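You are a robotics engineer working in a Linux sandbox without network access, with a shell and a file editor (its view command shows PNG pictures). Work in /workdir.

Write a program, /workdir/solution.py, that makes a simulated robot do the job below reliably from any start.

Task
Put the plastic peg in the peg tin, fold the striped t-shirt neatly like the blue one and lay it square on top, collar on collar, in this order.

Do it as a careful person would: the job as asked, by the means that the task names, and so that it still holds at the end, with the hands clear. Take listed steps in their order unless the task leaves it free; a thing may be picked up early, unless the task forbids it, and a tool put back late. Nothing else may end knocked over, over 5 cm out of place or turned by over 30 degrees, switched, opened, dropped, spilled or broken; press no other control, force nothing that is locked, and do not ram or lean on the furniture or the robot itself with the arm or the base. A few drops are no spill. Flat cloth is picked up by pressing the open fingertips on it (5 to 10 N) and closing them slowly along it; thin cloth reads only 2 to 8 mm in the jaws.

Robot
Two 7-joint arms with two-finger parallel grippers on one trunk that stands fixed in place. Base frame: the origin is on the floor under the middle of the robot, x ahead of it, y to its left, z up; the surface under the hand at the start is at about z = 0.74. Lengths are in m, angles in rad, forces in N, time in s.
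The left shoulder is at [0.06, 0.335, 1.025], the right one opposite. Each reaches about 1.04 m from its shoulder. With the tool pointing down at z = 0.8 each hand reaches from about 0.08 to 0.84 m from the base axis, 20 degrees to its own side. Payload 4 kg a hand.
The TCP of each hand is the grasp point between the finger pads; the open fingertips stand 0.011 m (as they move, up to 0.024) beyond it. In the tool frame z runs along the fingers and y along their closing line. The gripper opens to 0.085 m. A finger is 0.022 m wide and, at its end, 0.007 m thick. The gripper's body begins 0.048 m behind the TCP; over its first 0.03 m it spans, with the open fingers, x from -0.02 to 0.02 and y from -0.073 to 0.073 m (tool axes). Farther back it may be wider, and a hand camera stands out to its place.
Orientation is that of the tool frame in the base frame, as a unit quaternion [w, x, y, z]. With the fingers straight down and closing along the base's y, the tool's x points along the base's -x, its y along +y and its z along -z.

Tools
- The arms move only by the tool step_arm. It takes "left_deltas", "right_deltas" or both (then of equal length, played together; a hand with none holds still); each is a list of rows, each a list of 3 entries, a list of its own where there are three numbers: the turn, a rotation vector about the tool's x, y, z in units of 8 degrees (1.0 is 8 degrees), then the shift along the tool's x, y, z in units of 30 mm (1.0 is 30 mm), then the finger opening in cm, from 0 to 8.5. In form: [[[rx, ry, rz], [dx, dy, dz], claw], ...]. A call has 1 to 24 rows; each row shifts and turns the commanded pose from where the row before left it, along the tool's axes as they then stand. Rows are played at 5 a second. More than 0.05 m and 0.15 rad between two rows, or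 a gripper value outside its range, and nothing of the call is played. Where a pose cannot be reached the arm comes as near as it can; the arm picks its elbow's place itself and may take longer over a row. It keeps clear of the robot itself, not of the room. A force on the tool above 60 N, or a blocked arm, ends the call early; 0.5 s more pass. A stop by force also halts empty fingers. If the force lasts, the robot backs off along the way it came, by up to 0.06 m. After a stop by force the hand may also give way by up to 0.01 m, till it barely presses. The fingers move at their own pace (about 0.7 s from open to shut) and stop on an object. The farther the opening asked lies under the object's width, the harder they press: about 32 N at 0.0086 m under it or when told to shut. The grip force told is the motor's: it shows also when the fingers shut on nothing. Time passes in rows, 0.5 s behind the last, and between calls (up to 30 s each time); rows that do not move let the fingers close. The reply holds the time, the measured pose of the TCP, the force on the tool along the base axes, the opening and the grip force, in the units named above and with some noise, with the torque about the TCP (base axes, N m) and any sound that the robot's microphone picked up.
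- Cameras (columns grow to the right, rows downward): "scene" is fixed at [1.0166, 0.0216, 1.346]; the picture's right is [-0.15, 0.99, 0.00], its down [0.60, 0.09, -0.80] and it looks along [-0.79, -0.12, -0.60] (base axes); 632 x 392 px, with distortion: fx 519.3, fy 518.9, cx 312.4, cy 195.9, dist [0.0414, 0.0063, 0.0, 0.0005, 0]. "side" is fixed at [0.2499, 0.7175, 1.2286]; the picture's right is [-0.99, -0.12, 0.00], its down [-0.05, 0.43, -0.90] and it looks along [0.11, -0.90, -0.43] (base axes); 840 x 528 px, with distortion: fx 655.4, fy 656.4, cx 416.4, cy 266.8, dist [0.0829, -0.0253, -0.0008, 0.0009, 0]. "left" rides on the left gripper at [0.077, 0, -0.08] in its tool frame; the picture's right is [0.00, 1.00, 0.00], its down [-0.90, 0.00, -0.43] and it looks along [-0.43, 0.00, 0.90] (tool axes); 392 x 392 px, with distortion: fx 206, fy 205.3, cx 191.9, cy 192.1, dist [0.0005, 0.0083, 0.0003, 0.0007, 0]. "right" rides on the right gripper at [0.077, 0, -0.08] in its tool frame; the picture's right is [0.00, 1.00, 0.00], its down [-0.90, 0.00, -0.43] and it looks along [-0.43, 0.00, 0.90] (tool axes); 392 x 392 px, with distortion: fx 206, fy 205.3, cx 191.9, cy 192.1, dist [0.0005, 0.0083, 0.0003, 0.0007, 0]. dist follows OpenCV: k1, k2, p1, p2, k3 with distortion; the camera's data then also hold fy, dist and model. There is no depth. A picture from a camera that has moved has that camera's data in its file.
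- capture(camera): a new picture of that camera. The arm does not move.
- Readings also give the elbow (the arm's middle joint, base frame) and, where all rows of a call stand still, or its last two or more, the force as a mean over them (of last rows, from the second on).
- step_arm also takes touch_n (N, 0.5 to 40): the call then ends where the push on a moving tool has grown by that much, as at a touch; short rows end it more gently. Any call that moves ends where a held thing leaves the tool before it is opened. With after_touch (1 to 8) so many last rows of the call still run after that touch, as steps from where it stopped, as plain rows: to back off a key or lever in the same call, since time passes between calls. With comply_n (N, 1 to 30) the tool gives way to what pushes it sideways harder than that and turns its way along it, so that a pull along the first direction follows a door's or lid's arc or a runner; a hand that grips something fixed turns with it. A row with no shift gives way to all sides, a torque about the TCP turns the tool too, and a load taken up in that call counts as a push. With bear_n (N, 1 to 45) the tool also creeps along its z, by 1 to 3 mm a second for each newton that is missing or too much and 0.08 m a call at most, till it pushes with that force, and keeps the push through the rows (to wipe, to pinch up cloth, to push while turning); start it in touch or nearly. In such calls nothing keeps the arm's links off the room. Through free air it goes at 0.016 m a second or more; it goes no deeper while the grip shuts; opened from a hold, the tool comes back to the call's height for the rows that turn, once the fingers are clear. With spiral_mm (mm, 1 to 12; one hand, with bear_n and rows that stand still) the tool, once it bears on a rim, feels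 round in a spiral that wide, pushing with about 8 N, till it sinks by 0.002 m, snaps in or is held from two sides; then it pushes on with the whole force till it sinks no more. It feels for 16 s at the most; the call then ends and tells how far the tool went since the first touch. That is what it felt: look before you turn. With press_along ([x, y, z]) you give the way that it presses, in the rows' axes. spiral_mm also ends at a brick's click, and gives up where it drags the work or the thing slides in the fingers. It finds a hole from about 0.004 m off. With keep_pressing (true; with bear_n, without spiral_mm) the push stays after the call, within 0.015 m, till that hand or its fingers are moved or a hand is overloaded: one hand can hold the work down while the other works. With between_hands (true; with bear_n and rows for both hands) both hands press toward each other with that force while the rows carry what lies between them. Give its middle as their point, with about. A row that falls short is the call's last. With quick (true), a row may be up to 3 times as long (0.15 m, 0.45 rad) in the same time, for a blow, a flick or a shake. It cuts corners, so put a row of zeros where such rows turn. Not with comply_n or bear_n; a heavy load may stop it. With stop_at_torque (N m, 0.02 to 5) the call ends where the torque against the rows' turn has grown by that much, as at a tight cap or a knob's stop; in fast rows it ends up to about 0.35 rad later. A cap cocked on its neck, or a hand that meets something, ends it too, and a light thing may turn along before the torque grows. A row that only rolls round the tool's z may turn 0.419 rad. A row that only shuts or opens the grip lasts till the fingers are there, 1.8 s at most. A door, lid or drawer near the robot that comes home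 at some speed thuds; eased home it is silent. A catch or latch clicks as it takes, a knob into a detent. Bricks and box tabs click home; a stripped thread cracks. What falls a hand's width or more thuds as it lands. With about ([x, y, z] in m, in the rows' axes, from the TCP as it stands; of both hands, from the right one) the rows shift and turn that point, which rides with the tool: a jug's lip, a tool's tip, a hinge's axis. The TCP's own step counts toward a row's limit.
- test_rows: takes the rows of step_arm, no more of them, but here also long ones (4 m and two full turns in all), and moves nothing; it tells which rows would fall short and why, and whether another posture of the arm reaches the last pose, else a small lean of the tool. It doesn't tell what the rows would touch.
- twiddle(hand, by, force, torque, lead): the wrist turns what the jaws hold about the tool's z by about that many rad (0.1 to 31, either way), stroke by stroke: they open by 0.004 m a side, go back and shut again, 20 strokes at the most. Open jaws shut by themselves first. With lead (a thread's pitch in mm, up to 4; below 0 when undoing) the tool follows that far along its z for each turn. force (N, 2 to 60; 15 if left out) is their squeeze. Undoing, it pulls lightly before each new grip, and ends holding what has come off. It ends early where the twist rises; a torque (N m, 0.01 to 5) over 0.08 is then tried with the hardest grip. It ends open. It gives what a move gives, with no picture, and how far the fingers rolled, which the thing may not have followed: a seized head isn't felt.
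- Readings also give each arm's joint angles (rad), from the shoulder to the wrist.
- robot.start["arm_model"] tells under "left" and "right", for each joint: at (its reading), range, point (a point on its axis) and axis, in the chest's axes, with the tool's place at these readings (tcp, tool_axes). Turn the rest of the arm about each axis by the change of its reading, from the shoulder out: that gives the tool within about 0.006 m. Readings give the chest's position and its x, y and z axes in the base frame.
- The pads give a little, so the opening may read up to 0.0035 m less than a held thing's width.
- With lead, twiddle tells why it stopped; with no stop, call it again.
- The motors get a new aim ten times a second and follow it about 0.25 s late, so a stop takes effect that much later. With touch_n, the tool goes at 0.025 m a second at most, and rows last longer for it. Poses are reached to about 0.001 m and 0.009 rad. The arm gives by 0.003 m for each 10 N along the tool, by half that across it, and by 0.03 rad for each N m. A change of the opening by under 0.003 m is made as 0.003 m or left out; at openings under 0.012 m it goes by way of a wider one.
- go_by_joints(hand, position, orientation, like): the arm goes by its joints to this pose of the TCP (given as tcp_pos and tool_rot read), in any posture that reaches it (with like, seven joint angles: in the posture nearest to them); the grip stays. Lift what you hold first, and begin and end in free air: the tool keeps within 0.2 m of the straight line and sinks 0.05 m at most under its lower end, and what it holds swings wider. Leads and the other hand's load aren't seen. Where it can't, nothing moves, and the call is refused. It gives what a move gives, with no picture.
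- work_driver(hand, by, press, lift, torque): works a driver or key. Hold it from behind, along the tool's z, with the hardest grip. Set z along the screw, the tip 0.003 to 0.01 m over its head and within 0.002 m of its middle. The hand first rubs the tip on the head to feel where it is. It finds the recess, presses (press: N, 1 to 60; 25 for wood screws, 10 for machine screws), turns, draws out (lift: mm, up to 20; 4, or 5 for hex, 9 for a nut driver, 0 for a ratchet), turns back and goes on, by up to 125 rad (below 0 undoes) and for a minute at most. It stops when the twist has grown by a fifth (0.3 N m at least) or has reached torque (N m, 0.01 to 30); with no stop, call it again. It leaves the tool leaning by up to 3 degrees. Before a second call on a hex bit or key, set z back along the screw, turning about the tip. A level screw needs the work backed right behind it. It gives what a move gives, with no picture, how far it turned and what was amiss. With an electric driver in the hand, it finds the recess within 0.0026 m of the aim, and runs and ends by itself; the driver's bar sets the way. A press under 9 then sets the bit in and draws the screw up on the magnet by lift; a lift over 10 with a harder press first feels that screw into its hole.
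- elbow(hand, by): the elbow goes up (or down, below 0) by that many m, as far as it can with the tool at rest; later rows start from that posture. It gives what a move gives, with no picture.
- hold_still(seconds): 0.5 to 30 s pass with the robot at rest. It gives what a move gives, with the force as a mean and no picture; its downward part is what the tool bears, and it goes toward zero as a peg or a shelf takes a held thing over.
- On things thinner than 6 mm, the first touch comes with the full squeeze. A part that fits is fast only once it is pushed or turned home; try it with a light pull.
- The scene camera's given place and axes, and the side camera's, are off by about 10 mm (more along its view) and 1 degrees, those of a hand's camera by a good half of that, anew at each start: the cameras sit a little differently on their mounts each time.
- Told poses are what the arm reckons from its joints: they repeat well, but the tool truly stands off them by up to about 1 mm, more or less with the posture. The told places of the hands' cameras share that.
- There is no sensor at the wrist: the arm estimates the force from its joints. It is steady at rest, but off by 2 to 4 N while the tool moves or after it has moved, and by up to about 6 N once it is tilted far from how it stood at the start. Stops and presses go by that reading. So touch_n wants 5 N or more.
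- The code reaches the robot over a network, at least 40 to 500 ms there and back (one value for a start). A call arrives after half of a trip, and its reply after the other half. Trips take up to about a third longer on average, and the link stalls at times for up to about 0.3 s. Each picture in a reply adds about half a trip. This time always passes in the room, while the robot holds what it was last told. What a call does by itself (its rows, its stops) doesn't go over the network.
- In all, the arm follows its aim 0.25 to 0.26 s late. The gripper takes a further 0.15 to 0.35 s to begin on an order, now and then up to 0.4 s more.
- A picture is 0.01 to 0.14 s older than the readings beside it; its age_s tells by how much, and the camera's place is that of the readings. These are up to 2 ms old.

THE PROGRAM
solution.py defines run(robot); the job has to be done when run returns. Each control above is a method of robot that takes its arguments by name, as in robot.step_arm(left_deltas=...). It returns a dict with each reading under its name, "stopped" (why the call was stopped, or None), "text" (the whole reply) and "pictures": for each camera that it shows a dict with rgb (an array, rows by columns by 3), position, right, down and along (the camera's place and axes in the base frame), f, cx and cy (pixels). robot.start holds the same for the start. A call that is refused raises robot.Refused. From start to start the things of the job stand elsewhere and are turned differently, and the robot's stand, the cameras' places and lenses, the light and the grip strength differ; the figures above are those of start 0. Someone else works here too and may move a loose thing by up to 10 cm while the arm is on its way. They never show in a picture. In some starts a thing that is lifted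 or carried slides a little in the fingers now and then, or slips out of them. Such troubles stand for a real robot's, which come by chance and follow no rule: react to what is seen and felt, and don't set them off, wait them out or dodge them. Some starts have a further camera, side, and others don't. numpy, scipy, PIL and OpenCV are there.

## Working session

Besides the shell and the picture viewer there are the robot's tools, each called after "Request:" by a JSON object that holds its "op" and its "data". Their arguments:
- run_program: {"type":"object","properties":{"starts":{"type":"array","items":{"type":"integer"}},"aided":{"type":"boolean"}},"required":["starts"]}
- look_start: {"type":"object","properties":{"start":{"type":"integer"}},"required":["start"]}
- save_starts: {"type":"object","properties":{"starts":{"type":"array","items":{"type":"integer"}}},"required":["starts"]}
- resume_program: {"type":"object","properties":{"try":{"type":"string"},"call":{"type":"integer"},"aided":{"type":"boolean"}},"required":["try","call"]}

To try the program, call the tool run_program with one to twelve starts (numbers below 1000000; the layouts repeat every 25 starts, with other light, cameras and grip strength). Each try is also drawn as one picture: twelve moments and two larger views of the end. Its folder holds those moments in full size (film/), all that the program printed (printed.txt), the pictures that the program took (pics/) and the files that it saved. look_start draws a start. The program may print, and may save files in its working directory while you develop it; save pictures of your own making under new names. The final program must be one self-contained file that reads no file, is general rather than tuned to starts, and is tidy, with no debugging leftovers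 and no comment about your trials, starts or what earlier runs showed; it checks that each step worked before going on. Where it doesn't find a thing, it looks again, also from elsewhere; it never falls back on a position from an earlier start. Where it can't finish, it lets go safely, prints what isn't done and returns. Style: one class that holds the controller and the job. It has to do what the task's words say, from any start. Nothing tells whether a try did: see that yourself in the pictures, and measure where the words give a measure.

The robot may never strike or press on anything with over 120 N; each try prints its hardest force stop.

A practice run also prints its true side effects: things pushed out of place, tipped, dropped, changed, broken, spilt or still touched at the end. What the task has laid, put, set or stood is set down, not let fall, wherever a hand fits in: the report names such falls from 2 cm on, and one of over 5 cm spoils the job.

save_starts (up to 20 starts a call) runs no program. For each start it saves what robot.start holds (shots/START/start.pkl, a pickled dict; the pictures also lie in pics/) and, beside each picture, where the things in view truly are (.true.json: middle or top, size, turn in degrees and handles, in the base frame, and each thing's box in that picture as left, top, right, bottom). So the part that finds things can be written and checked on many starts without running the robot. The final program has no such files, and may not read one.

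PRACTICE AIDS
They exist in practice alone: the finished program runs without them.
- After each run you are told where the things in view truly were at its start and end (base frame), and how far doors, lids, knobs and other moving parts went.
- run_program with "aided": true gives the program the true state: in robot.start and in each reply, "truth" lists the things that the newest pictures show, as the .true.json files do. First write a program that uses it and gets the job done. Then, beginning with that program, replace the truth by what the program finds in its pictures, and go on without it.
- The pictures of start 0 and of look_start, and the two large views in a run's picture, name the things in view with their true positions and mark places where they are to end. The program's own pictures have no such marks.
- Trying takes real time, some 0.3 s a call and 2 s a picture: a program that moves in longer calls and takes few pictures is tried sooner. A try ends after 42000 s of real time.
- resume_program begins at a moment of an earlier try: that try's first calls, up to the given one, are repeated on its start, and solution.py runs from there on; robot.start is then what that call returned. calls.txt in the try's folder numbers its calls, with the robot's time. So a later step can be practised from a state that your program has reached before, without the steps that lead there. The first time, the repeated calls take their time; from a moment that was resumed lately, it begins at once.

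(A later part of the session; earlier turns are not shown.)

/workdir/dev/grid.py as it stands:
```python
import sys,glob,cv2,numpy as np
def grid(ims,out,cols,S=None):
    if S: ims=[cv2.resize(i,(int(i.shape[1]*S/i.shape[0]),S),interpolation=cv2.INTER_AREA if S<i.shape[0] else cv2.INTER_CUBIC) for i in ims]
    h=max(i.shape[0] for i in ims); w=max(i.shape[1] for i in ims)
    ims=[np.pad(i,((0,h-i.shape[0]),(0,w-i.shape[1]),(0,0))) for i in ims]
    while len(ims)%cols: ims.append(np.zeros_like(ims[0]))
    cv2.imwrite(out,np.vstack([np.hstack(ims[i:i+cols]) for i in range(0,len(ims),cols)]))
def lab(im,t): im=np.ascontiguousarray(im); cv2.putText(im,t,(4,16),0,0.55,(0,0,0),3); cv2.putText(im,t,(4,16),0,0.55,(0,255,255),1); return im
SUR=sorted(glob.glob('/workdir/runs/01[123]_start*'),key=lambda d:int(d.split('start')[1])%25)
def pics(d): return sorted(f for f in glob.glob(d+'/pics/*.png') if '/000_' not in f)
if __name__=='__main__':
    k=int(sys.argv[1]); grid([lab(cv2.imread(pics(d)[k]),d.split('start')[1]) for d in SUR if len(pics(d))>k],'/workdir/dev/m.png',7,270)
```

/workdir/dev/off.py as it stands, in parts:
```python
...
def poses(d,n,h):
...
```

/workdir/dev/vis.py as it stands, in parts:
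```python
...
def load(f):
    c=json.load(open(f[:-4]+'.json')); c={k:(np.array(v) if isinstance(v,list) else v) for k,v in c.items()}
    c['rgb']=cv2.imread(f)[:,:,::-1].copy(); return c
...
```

Request:
{"op": "run_program", "data": {"starts": [200,201,202,203,204,205,206,207,208,209,210,211]}}

```text
start 200: the program ran to its end; ended at 189 s after 95 calls; force stops 0; side effects: none; picture: runs/026_start200/film.png
truly, at the start (base frame, m): plastic peg middle [0.339, -0.018, 0.748], turned 144.0 degrees; peg tin top [0.466, 0.167, 0.744], turned -101.0 degrees; striped t-shirt middle [0.493, -0.215, 0.742], its own corners (two of the hem, then the upper outer ends) [[0.253, -0.061, 0.742], [0.27, -0.393, 0.742], [0.621, -0.461, 0.743], [0.595, 0.043, 0.743]], the middle of its top edge [0.696, -0.204, 0.742], 100% lying open; peg tin middle [0.466, 0.167, 0.76], turned -101.0 degrees; folded blue t-shirt middle [0.443, -0.603, 0.771], turned -91.0 degrees; folded red t-shirt middle [0.442, -0.602, 0.75], turned -94.0 degrees
truly, at the end (base frame, m): plastic peg middle [0.467, 0.165, 0.752], turned 170.0 degrees; peg tin top [0.466, 0.167, 0.744], turned -101.0 degrees; striped t-shirt middle [0.437, -0.6, 0.797], its own corners (two of the hem, then the upper outer ends) [[0.543, -0.573, 0.784], [0.538, -0.661, 0.787], [0.487, -0.546, 0.803], [0.477, -0.664, 0.801]], the middle of its top edge [0.548, -0.608, 0.783], 26% lying open; peg tin middle [0.466, 0.167, 0.76], turned -101.0 degrees; folded blue t-shirt middle [0.448, -0.6, 0.771], turned -93.0 degrees; folded red t-shirt middle [0.446, -0.604, 0.75], turned -94.0 degrees
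The shirt is within 0.6 cm of the pile's size, 0.6 cm of its edges and 1 degrees of square; 0.2 cm stick out.
The job is done.

start 201: the program ran to its end; ended at 217 s after 93 calls; force stops 0; side effects: none; picture: runs/026_start201/film.png
truly, at the start (base frame, m): plastic peg middle [0.267, 0.069, 0.748], turned 43.0 degrees; peg tin top [0.414, 0.136, 0.744], turned -97.0 degrees; striped t-shirt middle [0.493, -0.215, 0.742], its own corners (two of the hem, then the upper outer ends) [[0.253, -0.061, 0.742], [0.27, -0.393, 0.742], [0.621, -0.461, 0.743], [0.595, 0.043, 0.743]], the middle of its top edge [0.696, -0.204, 0.742], 100% lying open; peg tin middle [0.414, 0.136, 0.76], turned -97.0 degrees; folded blue t-shirt middle [0.43, -0.62, 0.771], turned -115.0 degrees; folded red t-shirt middle [0.428, -0.611, 0.75], turned -118.0 degrees
truly, at the end (base frame, m): plastic peg middle [0.415, 0.135, 0.752], turned 173.0 degrees; peg tin top [0.414, 0.136, 0.744], turned -97.0 degrees; striped t-shirt middle [0.431, -0.603, 0.794], its own corners (two of the hem, then the upper outer ends) [[0.557, -0.587, 0.793], [0.515, -0.685, 0.786], [0.494, -0.562, 0.799], [0.444, -0.67, 0.799]], the middle of its top edge [0.532, -0.636, 0.785], 26% lying open; peg tin middle [0.414, 0.136, 0.76], turned -97.0 degrees; folded blue t-shirt middle [0.432, -0.617, 0.771], turned -116.0 degrees; folded red t-shirt middle [0.429, -0.611, 0.75], turned -116.0 degrees
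The shirt is within 1.5 cm of the pile's size, 2.3 cm of its edges and 5 degrees of square; 0.6 cm stick out.
The job is done.

start 202: the program ran to its end; ended at 190 s after 98 calls; force stops 0; side effects: none; picture: runs/026_start202/film.png
truly, at the start (base frame, m): plastic peg middle [0.407, 0.334, 0.748], turned 123.0 degrees; peg tin top [0.407, 0.188, 0.744], turned -78.0 degrees; striped t-shirt middle [0.457, -0.129, 0.742], its own corners (two of the hem, then the upper outer ends) [[0.217, 0.025, 0.742], [0.235, -0.307, 0.742], [0.585, -0.375, 0.743], [0.559, 0.129, 0.743]], the middle of its top edge [0.66, -0.118, 0.742], 100% lying open; peg tin middle [0.407, 0.188, 0.76], turned -78.0 degrees; washing basket middle [0.82, 0.31, 0.81], turned -90.0 degrees
truly, at the end (base frame, m): plastic peg middle [0.406, 0.188, 0.752], turned -167.0 degrees; peg tin top [0.407, 0.188, 0.744], turned -78.0 degrees; striped t-shirt middle [0.506, -0.564, 0.796], its own corners (two of the hem, then the upper outer ends) [[0.61, -0.544, 0.791], [0.614, -0.605, 0.791], [0.552, -0.508, 0.804], [0.553, -0.621, 0.801]], the middle of its top edge [0.616, -0.567, 0.789], 26% lying open; folded blue t-shirt middle [0.514, -0.564, 0.771], turned -92.0 degrees; folded red t-shirt middle [0.513, -0.567, 0.75], turned -93.0 degrees; peg tin middle [0.407, 0.188, 0.76], turned -78.0 degrees
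The shirt is within 0.6 cm of the pile's size, 0.3 cm of its edges and 0 degrees of square; 0.4 cm stick out.
The job is done.

start 203: the program ran to its end; ended at 200 s after 97 calls; force stops 0; side effects: none; picture: runs/026_start203/film.png
truly, at the start (base frame, m): plastic peg middle [0.36, 0.327, 0.748], turned -156.0 degrees; peg tin top [0.517, 0.3, 0.744], turned -85.0 degrees; striped t-shirt middle [0.493, -0.065, 0.742], its own corners (two of the hem, then the upper outer ends) [[0.253, 0.089, 0.742], [0.27, -0.243, 0.742], [0.621, -0.311, 0.743], [0.595, 0.193, 0.743]], the middle of its top edge [0.696, -0.054, 0.742], 100% lying open; peg tin middle [0.517, 0.3, 0.76], turned -85.0 degrees; washing basket middle [0.82, 0.36, 0.81], turned -90.0 degrees
truly, at the end (base frame, m): plastic peg middle [0.521, 0.297, 0.752], turned -175.0 degrees; peg tin top [0.517, 0.3, 0.744], turned -85.0 degrees; striped t-shirt middle [0.371, -0.483, 0.797], its own corners (two of the hem, then the upper outer ends) [[0.485, -0.448, 0.792], [0.473, -0.535, 0.792], [0.423, -0.44, 0.798], [0.428, -0.535, 0.805]], the middle of its top edge [0.478, -0.487, 0.79], 26% lying open; folded blue t-shirt middle [0.38, -0.485, 0.771], turned -92.0 degrees; folded red t-shirt middle [0.377, -0.488, 0.75], turned -93.0 degrees; peg tin middle [0.517, 0.3, 0.76], turned -85.0 degrees; washing basket middle [0.82, 0.36, 0.81], turned -90.0 degrees; olive soap middle [0.825, -0.6, 0.77], turned -75.0 degrees
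The shirt is within 0.9 cm of the pile's size, 0.5 cm of its edges and 1 degrees of square; 0.4 cm stick out.
The job is done.

start 204: the program ran to its end; ended at 217 s after 95 calls; force stops 0; side effects: none; picture: runs/026_start204/film.png
truly, at the start (base frame, m): plastic peg middle [0.387, 0.102, 0.748], turned 35.0 degrees; peg tin top [0.569, 0.235, 0.744], turned -106.0 degrees; striped t-shirt middle [0.593, -0.115, 0.742], its own corners (two of the hem, then the upper outer ends) [[0.353, 0.039, 0.742], [0.37, -0.293, 0.742], [0.721, -0.361, 0.743], [0.695, 0.143, 0.743]], the middle of its top edge [0.796, -0.104, 0.742], 100% lying open; peg tin middle [0.569, 0.235, 0.76], turned -106.0 degrees
truly, at the end (base frame, m): plastic peg middle [0.572, 0.231, 0.752], turned -16.0 degrees; peg tin top [0.569, 0.235, 0.744], turned -106.0 degrees; striped t-shirt middle [0.569, -0.497, 0.798], its own corners (two of the hem, then the upper outer ends) [[0.652, -0.418, 0.783], [0.683, -0.551, 0.784], [0.623, -0.445, 0.806], [0.611, -0.521, 0.793]], the middle of its top edge [0.678, -0.49, 0.783], 27% lying open; folded blue t-shirt middle [0.579, -0.499, 0.771], turned -85.0 degrees; folded red t-shirt middle [0.58, -0.496, 0.75], turned -86.0 degrees; peg tin middle [0.569, 0.235, 0.76], turned -106.0 degrees
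The shirt is within 1.3 cm of the pile's size, 0.7 cm of its edges and 0 degrees of square; 0.5 cm stick out.
The job is done.

start 205: the program ran to its end; ended at 217 s after 94 calls; force stops 0; side effects: none; picture: runs/026_start205/film.png
truly, at the start (base frame, m): plastic peg middle [0.316, 0.157, 0.748], turned 45.0 degrees; peg tin top [0.476, 0.141, 0.744], turned -76.0 degrees; striped t-shirt middle [0.468, -0.21, 0.742], its own corners (two of the hem, then the upper outer ends) [[0.228, -0.056, 0.742], [0.246, -0.389, 0.742], [0.596, -0.456, 0.743], [0.569, 0.048, 0.743]], the middle of its top edge [0.671, -0.199, 0.742], 100% lying open; peg tin middle [0.476, 0.141, 0.76], turned -76.0 degrees
truly, at the end (base frame, m): plastic peg middle [0.478, 0.141, 0.752], turned 14.0 degrees; peg tin top [0.476, 0.141, 0.744], turned -76.0 degrees; striped t-shirt middle [0.495, -0.653, 0.797], its own corners (two of the hem, then the upper outer ends) [[0.586, -0.627, 0.793], [0.606, -0.683, 0.787], [0.52, -0.59, 0.796], [0.551, -0.702, 0.806]], the middle of its top edge [0.602, -0.646, 0.784], 25% lying open; peg tin middle [0.476, 0.141, 0.76], turned -76.0 degrees; folded blue t-shirt middle [0.505, -0.65, 0.771], turned -82.0 degrees; folded red t-shirt middle [0.505, -0.645, 0.75], turned -83.0 degrees
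The shirt is within 0.3 cm of the pile's size, 0.8 cm of its edges and 2 degrees of square; 0.3 cm stick out.
The job is done.

start 206: the program ran to its end; ended at 190 s after 93 calls; force stops 0; side effects: none; picture: runs/026_start206/film.png
truly, at the start (base frame, m): plastic peg middle [0.452, 0.055, 0.748], turned 14.0 degrees; peg tin top [0.596, 0.07, 0.744], turned -91.0 degrees; striped t-shirt middle [0.62, -0.213, 0.742], its own corners (two of the hem, then the upper outer ends) [[0.381, -0.058, 0.742], [0.397, -0.39, 0.742], [0.747, -0.459, 0.743], [0.722, 0.045, 0.742]], the middle of its top edge [0.823, -0.203, 0.742], 100% lying open; peg tin middle [0.596, 0.07, 0.76], turned -91.0 degrees; folded blue t-shirt middle [0.655, -0.625, 0.771], turned -104.0 degrees; folded red t-shirt middle [0.653, -0.623, 0.75], turned -106.0 degrees
truly, at the end (base frame, m): plastic peg middle [0.594, 0.072, 0.752], turned -1.0 degrees; peg tin top [0.596, 0.07, 0.744], turned -91.0 degrees; striped t-shirt middle [0.638, -0.621, 0.798], its own corners (two of the hem, then the upper outer ends) [[0.756, -0.599, 0.794], [0.734, -0.666, 0.786], [0.68, -0.579, 0.796], [0.672, -0.664, 0.808]], the middle of its top edge [0.747, -0.622, 0.791], 25% lying open; peg tin middle [0.596, 0.07, 0.76], turned -91.0 degrees; folded blue t-shirt middle [0.648, -0.624, 0.771], turned -98.0 degrees; folded red t-shirt middle [0.649, -0.629, 0.75], turned -105.0 degrees
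The shirt is within 0.2 cm of the pile's size, 0.8 cm of its edges and 3 degrees of square; 0.4 cm stick out.
The job is done.

start 207: the program ran to its end; ended at 199 s after 93 calls; force stops 0; side effects: none; picture: runs/026_start207/film.png
truly, at the start (base frame, m): plastic peg middle [0.336, 0.26, 0.748], turned -121.0 degrees; peg tin top [0.522, 0.252, 0.744], turned -102.0 degrees; striped t-shirt middle [0.543, -0.115, 0.742], its own corners (two of the hem, then the upper outer ends) [[0.303, 0.039, 0.742], [0.32, -0.293, 0.742], [0.671, -0.361, 0.743], [0.645, 0.143, 0.743]], the middle of its top edge [0.746, -0.104, 0.742], 100% lying open; peg tin middle [0.522, 0.252, 0.76], turned -102.0 degrees; washing basket middle [0.87, 0.31, 0.81], turned -90.0 degrees; folded blue t-shirt middle [0.518, -0.493, 0.771], turned -78.0 degrees; folded red t-shirt middle [0.517, -0.484, 0.75], turned -80.0 degrees
truly, at the end (base frame, m): plastic peg middle [0.52, 0.248, 0.752], turned 168.0 degrees; peg tin top [0.522, 0.252, 0.744], turned -102.0 degrees; striped t-shirt middle [0.512, -0.491, 0.797], its own corners (two of the hem, then the upper outer ends) [[0.609, -0.439, 0.787], [0.623, -0.514, 0.787], [0.542, -0.423, 0.807], [0.574, -0.53, 0.8]], the middle of its top edge [0.62, -0.467, 0.783], 26% lying open; folded blue t-shirt middle [0.519, -0.493, 0.771], turned -80.0 degrees; folded red t-shirt middle [0.518, -0.488, 0.75], turned -81.0 degrees; peg tin middle [0.522, 0.252, 0.76], turned -102.0 degrees
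The shirt is within 0.2 cm of the pile's size, 0.5 cm of its edges and 1 degrees of square; 0.4 cm stick out.
The job is done.

start 208: the program ran to its end; ended at 216 s after 93 calls; force stops 0; side effects: none; picture: runs/026_start208/film.png
truly, at the start (base frame, m): plastic peg middle [0.423, 0.097, 0.748], turned 16.0 degrees; peg tin top [0.567, 0.168, 0.744], turned -96.0 degrees; striped t-shirt middle [0.593, -0.165, 0.742], its own corners (two of the hem, then the upper outer ends) [[0.353, -0.011, 0.742], [0.371, -0.343, 0.742], [0.721, -0.411, 0.743], [0.695, 0.093, 0.743]], the middle of its top edge [0.796, -0.154, 0.742], 100% lying open; peg tin middle [0.567, 0.168, 0.76], turned -96.0 degrees
truly, at the end (base frame, m): plastic peg middle [0.569, 0.165, 0.752], turned -7.0 degrees; peg tin top [0.567, 0.168, 0.744], turned -96.0 degrees; striped t-shirt middle [0.56, -0.62, 0.796], its own corners (two of the hem, then the upper outer ends) [[0.672, -0.605, 0.784], [0.641, -0.691, 0.784], [0.617, -0.575, 0.804], [0.594, -0.687, 0.802]], the middle of its top edge [0.665, -0.654, 0.783], 27% lying open; peg tin middle [0.567, 0.168, 0.76], turned -96.0 degrees; folded blue t-shirt middle [0.572, -0.624, 0.771], turned -105.0 degrees; folded red t-shirt middle [0.57, -0.628, 0.75], turned -106.0 degrees
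The shirt is within 0.6 cm of the pile's size, 0.8 cm of its edges and 2 degrees of square; 0.4 cm stick out.
The job is done.

start 209: the program ran to its end; ended at 186 s after 93 calls; force stops 0; side effects: none; picture: runs/026_start209/film.png
truly, at the start (base frame, m): plastic peg middle [0.357, 0.154, 0.748], turned 25.0 degrees; peg tin top [0.535, 0.153, 0.744], turned -79.0 degrees; striped t-shirt middle [0.543, -0.215, 0.742], its own corners (two of the hem, then the upper outer ends) [[0.303, -0.061, 0.742], [0.32, -0.393, 0.742], [0.671, -0.461, 0.743], [0.645, 0.043, 0.743]], the middle of its top edge [0.746, -0.204, 0.742], 100% lying open; peg tin middle [0.535, 0.153, 0.76], turned -79.0 degrees; washing basket middle [0.87, 0.21, 0.81], turned -90.0 degrees
truly, at the end (base frame, m): plastic peg middle [0.535, 0.154, 0.752], turned 11.0 degrees; peg tin top [0.535, 0.153, 0.744], turned -79.0 degrees; striped t-shirt middle [0.51, -0.63, 0.797], its own corners (two of the hem, then the upper outer ends) [[0.608, -0.578, 0.788], [0.621, -0.642, 0.79], [0.542, -0.569, 0.796], [0.568, -0.671, 0.806]], the middle of its top edge [0.616, -0.618, 0.788], 26% lying open; peg tin middle [0.535, 0.153, 0.76], turned -79.0 degrees; folded blue t-shirt middle [0.518, -0.627, 0.771], turned -78.0 degrees; folded red t-shirt middle [0.518, -0.622, 0.75], turned -78.0 degrees
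The shirt is within 0.2 cm of the pile's size, 0.8 cm of its edges and 3 degrees of square; 0.4 cm stick out.
The job is done.

start 210: the program ran to its end; ended at 245 s after 105 calls; force stops 0; side effects: none; picture: runs/026_start210/film.png
truly, at the start (base frame, m): plastic peg middle [0.373, 0.129, 0.748], turned 32.0 degrees; peg tin top [0.584, 0.172, 0.744], turned -112.0 degrees; striped t-shirt middle [0.576, -0.229, 0.742], its own corners (two of the hem, then the upper outer ends) [[0.335, -0.076, 0.742], [0.355, -0.409, 0.742], [0.705, -0.474, 0.743], [0.676, 0.03, 0.743]], the middle of its top edge [0.779, -0.217, 0.742], 100% lying open; peg tin middle [0.584, 0.172, 0.76], turned -112.0 degrees
truly, at the end (base frame, m): plastic peg middle [0.588, 0.17, 0.752], turned -21.0 degrees; peg tin top [0.584, 0.172, 0.744], turned -112.0 degrees; striped t-shirt middle [0.497, -0.646, 0.796], its own corners (two of the hem, then the upper outer ends) [[0.605, -0.657, 0.785], [0.577, -0.729, 0.792], [0.563, -0.616, 0.798], [0.518, -0.716, 0.802]], the middle of its top edge [0.593, -0.694, 0.783], 26% lying open; peg tin middle [0.584, 0.172, 0.76], turned -112.0 degrees; folded blue t-shirt middle [0.503, -0.652, 0.771], turned -116.0 degrees; folded red t-shirt middle [0.5, -0.648, 0.75], turned -117.0 degrees
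The shirt is within 0.2 cm of the pile's size, 0.5 cm of its edges and 2 degrees of square; 0.3 cm stick out.
The job is done.

start 211: the program ran to its end; ended at 219 s after 93 calls; force stops 0; side effects: none; picture: runs/026_start211/film.png
truly, at the start (base frame, m): plastic peg middle [0.329, 0.226, 0.748], turned -62.0 degrees; peg tin top [0.5, 0.19, 0.744], turned -90.0 degrees; striped t-shirt middle [0.531, -0.131, 0.742], its own corners (two of the hem, then the upper outer ends) [[0.291, 0.023, 0.742], [0.309, -0.31, 0.742], [0.659, -0.377, 0.743], [0.632, 0.127, 0.743]], the middle of its top edge [0.734, -0.12, 0.742], 100% lying open; peg tin middle [0.5, 0.19, 0.76], turned -90.0 degrees; washing basket middle [0.87, 0.31, 0.81], turned -90.0 degrees; folded blue t-shirt middle [0.508, -0.494, 0.771], turned -88.0 degrees; folded red t-shirt middle [0.506, -0.49, 0.75], turned -91.0 degrees
truly, at the end (base frame, m): plastic peg middle [0.503, 0.189, 0.752], turned 0.0 degrees; peg tin top [0.5, 0.19, 0.744], turned -90.0 degrees; striped t-shirt middle [0.496, -0.487, 0.797], its own corners (two of the hem, then the upper outer ends) [[0.601, -0.468, 0.79], [0.588, -0.539, 0.786], [0.537, -0.422, 0.802], [0.537, -0.545, 0.805]], the middle of its top edge [0.609, -0.485, 0.785], 26% lying open; peg tin middle [0.5, 0.19, 0.76], turned -90.0 degrees
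The shirt is within 0.5 cm of the pile's size, 0.7 cm of its edges and 0 degrees of square; 0.2 cm stick out.
The job is done.
```

```bash
cd /workdir/dev; ls /workdir/runs/026_start201/pics | tr '\n' ' ' | cut -c1-900; echo; ls /workdir/runs/026_start201/film; cat > fin.py <<'E'
# top views of the finished packet from clean runs (last right-hand picture), uncalibrated
import sys,glob,cv2,numpy as np,json
from col import *
from grid import grid,lab
ims=[]
for d in sys.argv[1:]:
    f=sorted(glob.glob(d+'/pics/*_right.png'))[-1]; im=cv2.imread(f)
    ims.append(lab(cv2.resize(im[50:290,82:302],None,fx=1.27,fy=1.27,interpolation=cv2.INTER_CUBIC),d.split('start')[1]))
grid(ims,'m.png',6)
E
python3 fin.py /workdir/runs/026_*
```

```text
000_left.json 000_left.png 000_right.json 000_right.png 000_scene.json 000_scene.png 000_side.json 000_side.png 007_right.json 007_right.png 010_right.json 010_right.png 012_right.json 012_right.png 015_right.json 015_right.png 017_left.json 017_left.png 020_left.json 020_left.png 022_left.json 022_left.png 024_left.json 024_left.png 027_left.json 027_left.png 034_left.json 034_left.png 039_left.json 039_left.png 041_left.json 041_left.png 044_right.json 044_right.png 047_left.json 047_left.png 048_right.json 048_right.png 059_right.json 059_right.png 062_left.json 062_left.png 063_right.json 063_right.png 074_right.json 074_right.png 076_right.json 076_right.png 079_right.json 079_right.png 086_right.json 086_right.png 089_left.json 089_left.png 090_right.json 090_right.png 101_right.json 101_right.png 103_right.json 103_right.png 106_right.json 106_right.png 113_right.json 113_right.pn

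00_0s.png
01_21s.png
02_47s.png
03_60s.png
04_74s.png
05_93s.png
06_105s.png
07_126s.png
08_149s.png
09_171s.png
10_203s.png
11_217s.png
```

View /workdir/dev/m.png

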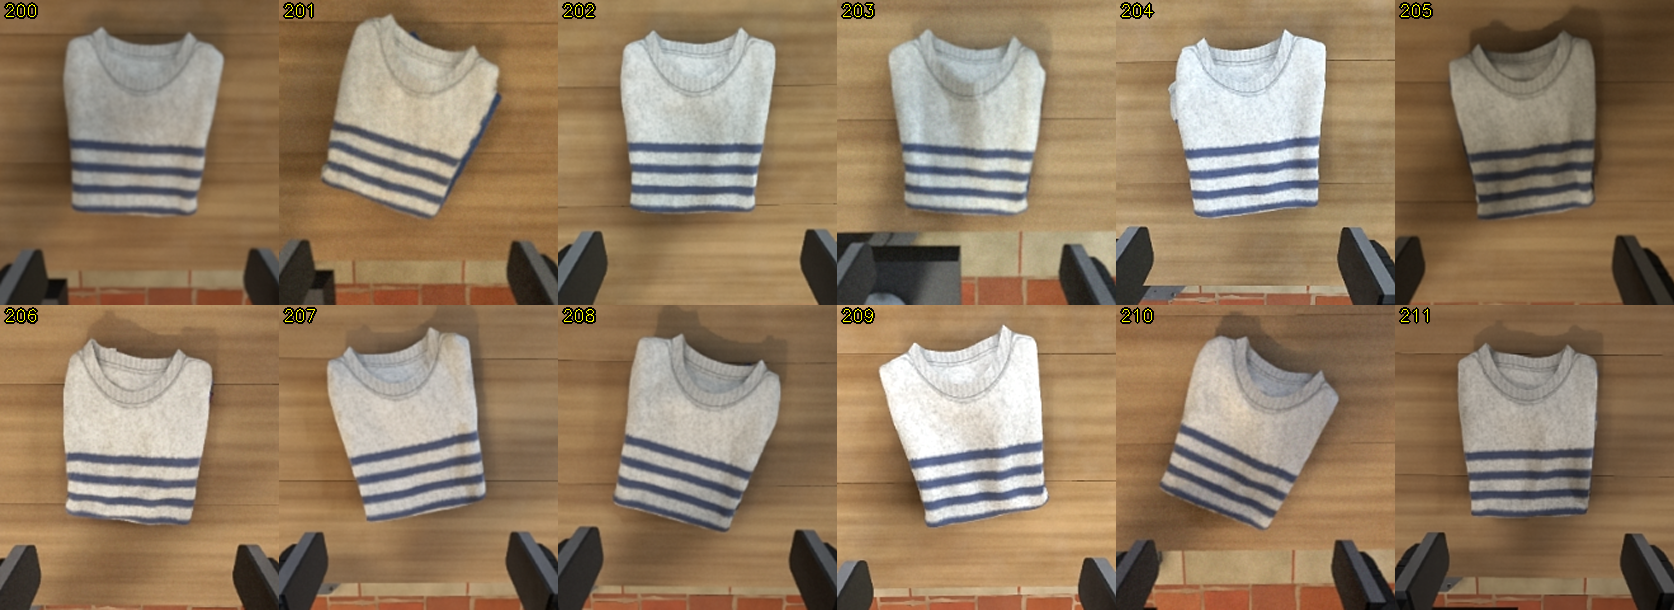

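View /workdir/runs/026_start201/film.png

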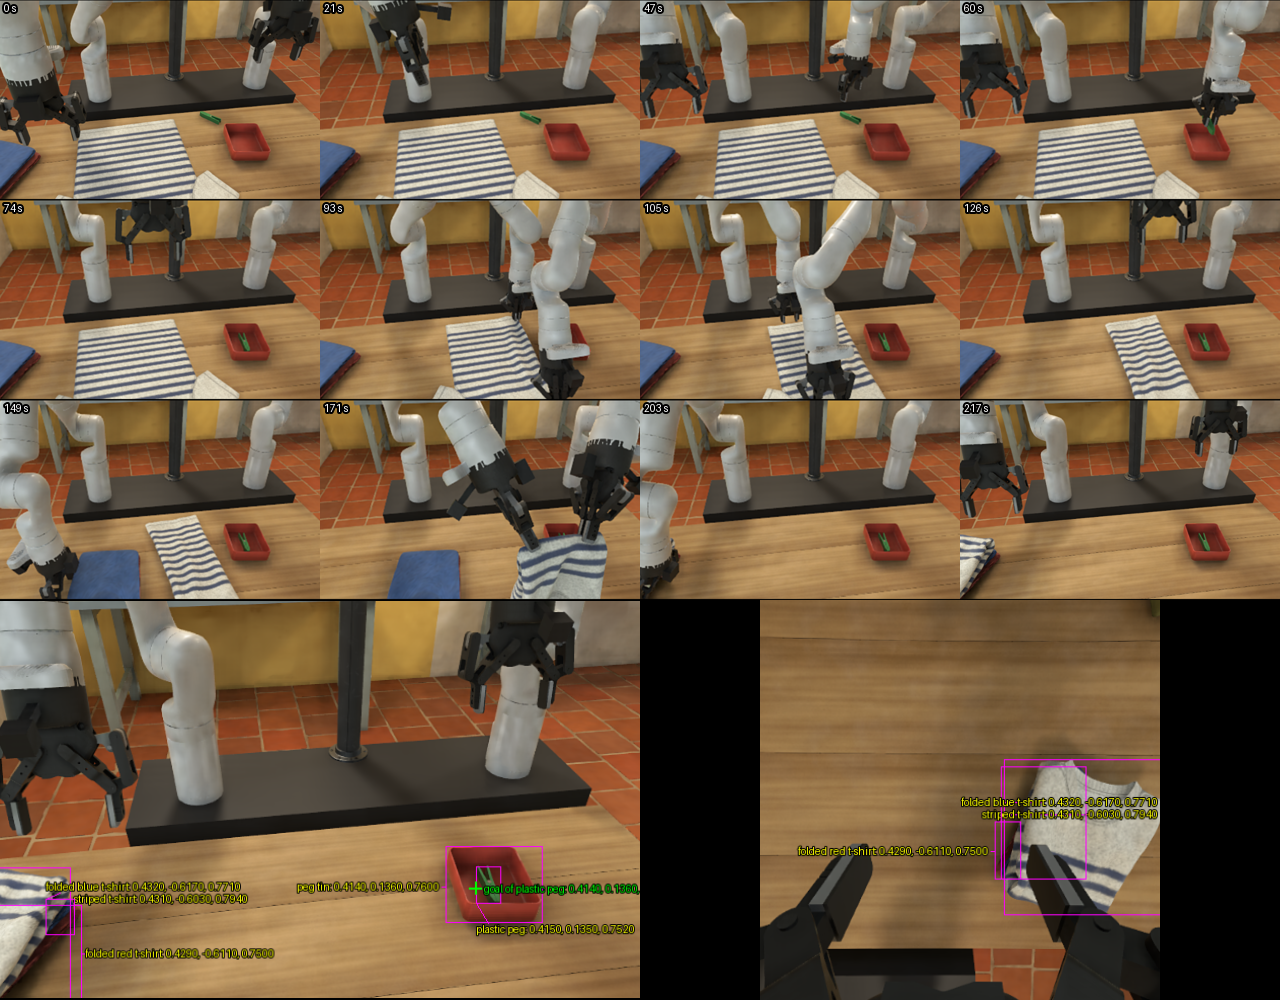

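```bash
cd /workdir/dev && python3 - <<'E'
import json
P=list(json.load(open('/workdir/runs/025_start1/poses.json')).values())
t=[p['truth'] for p in P if p['truth'] and any('blue' in x['name'] for x in p['truth']) and any('striped' in x['name'] for x in p['truth'])][-1]
for x in t:
    if 'shirt' in x['name']: print(x)
E
sed -n 84,103p /workdir/runs/026_start201/calls.txt | cut -c1-200; python3 - <<'E'
import cv2,glob,numpy as np
from grid import grid,lab
ims=[]
for s in (201,204):
    F=sorted(glob.glob(f'/workdir/runs/026_start{s}/pics/*_right.png'))
    for f in (F[-9],F[-6],F[-4],F[-2]): ims.append(lab(cv2.imread(f),f'{s} '+f.split('/')[-1][:3]))
grid(ims,'/workdir/dev/m.png',4)
E
```

```text
{'name': 'striped t-shirt', 'centre': [0.506, -0.291, 0.796], 'corners': [[0.602, -0.382, 0.808], [0.617, -0.207, 0.799], [0.42, -0.205, 0.807], [0.404, -0.362, 0.806]], 'top_z': 0.818, 'own_corners': [[0.618, -0.261, 0.786], [0.605, -0.343, 0.792], [0.555, -0.237, 0.8], [0.554, -0.356, 0.8]], 'lies_open': 0.26, 'neck': [0.614, -0.298, 0.788]}
{'name': 'folded blue t-shirt', 'centre': [0.516, -0.294, 0.771], 'size': [0.189, 0.229, 0.021], 'yaw': -96.0, 'tilt': 0, 'foot_top_z': [0.761, 0.782]}
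{'name': 'folded red t-shirt', 'centre': [0.514, -0.299, 0.75], 'size': [0.189, 0.229, 0.021], 'yaw': -97.0, 'tilt': 0, 'foot_top_z': [0.738, 0.762]}
84 194.2 s step_arm
85 198.2 s step_arm
86 202.9 s step_arm
87 204.8 s step_arm
88 209.2 s step_arm
89 209.6 s capture
90 213.2 s step_arm
91 213.6 s capture
92 216.3 s step_arm
93 216.7 s capture
```

View /workdir/dev/m.png

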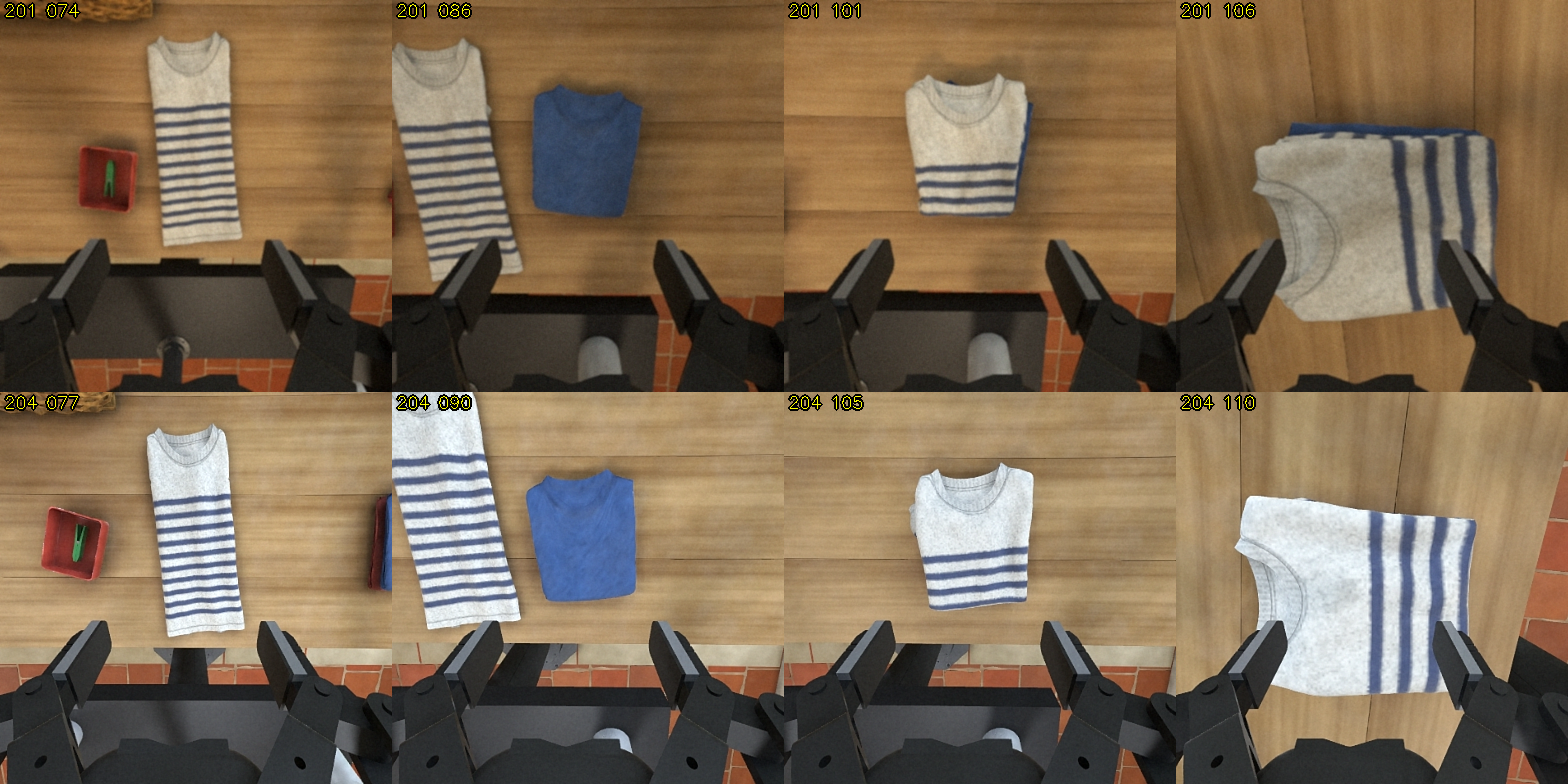

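```bash
cd /workdir; cmp solution.py dev/job.py && echo same; cmp solution.py dev/job_026.py && echo same026; wc solution.py; ls runs | tail -5; cat dev/fin.py
```

```text
same
same026
  858  5309 46519 solution.py
026_start207
026_start208
026_start209
026_start210
026_start211
# top views of the finished packet from clean runs (last right-hand picture), uncalibrated
import sys,glob,cv2,numpy as np,json
from col import *
from grid import grid,lab
ims=[]
for d in sys.argv[1:]:
    f=sorted(glob.glob(d+'/pics/*_right.png'))[-1]; im=cv2.imread(f)
    ims.append(lab(cv2.resize(im[50:290,82:302],None,fx=1.27,fy=1.27,interpolation=cv2.INTER_CUBIC),d.split('start')[1]))
grid(ims,'m.png',6)
```

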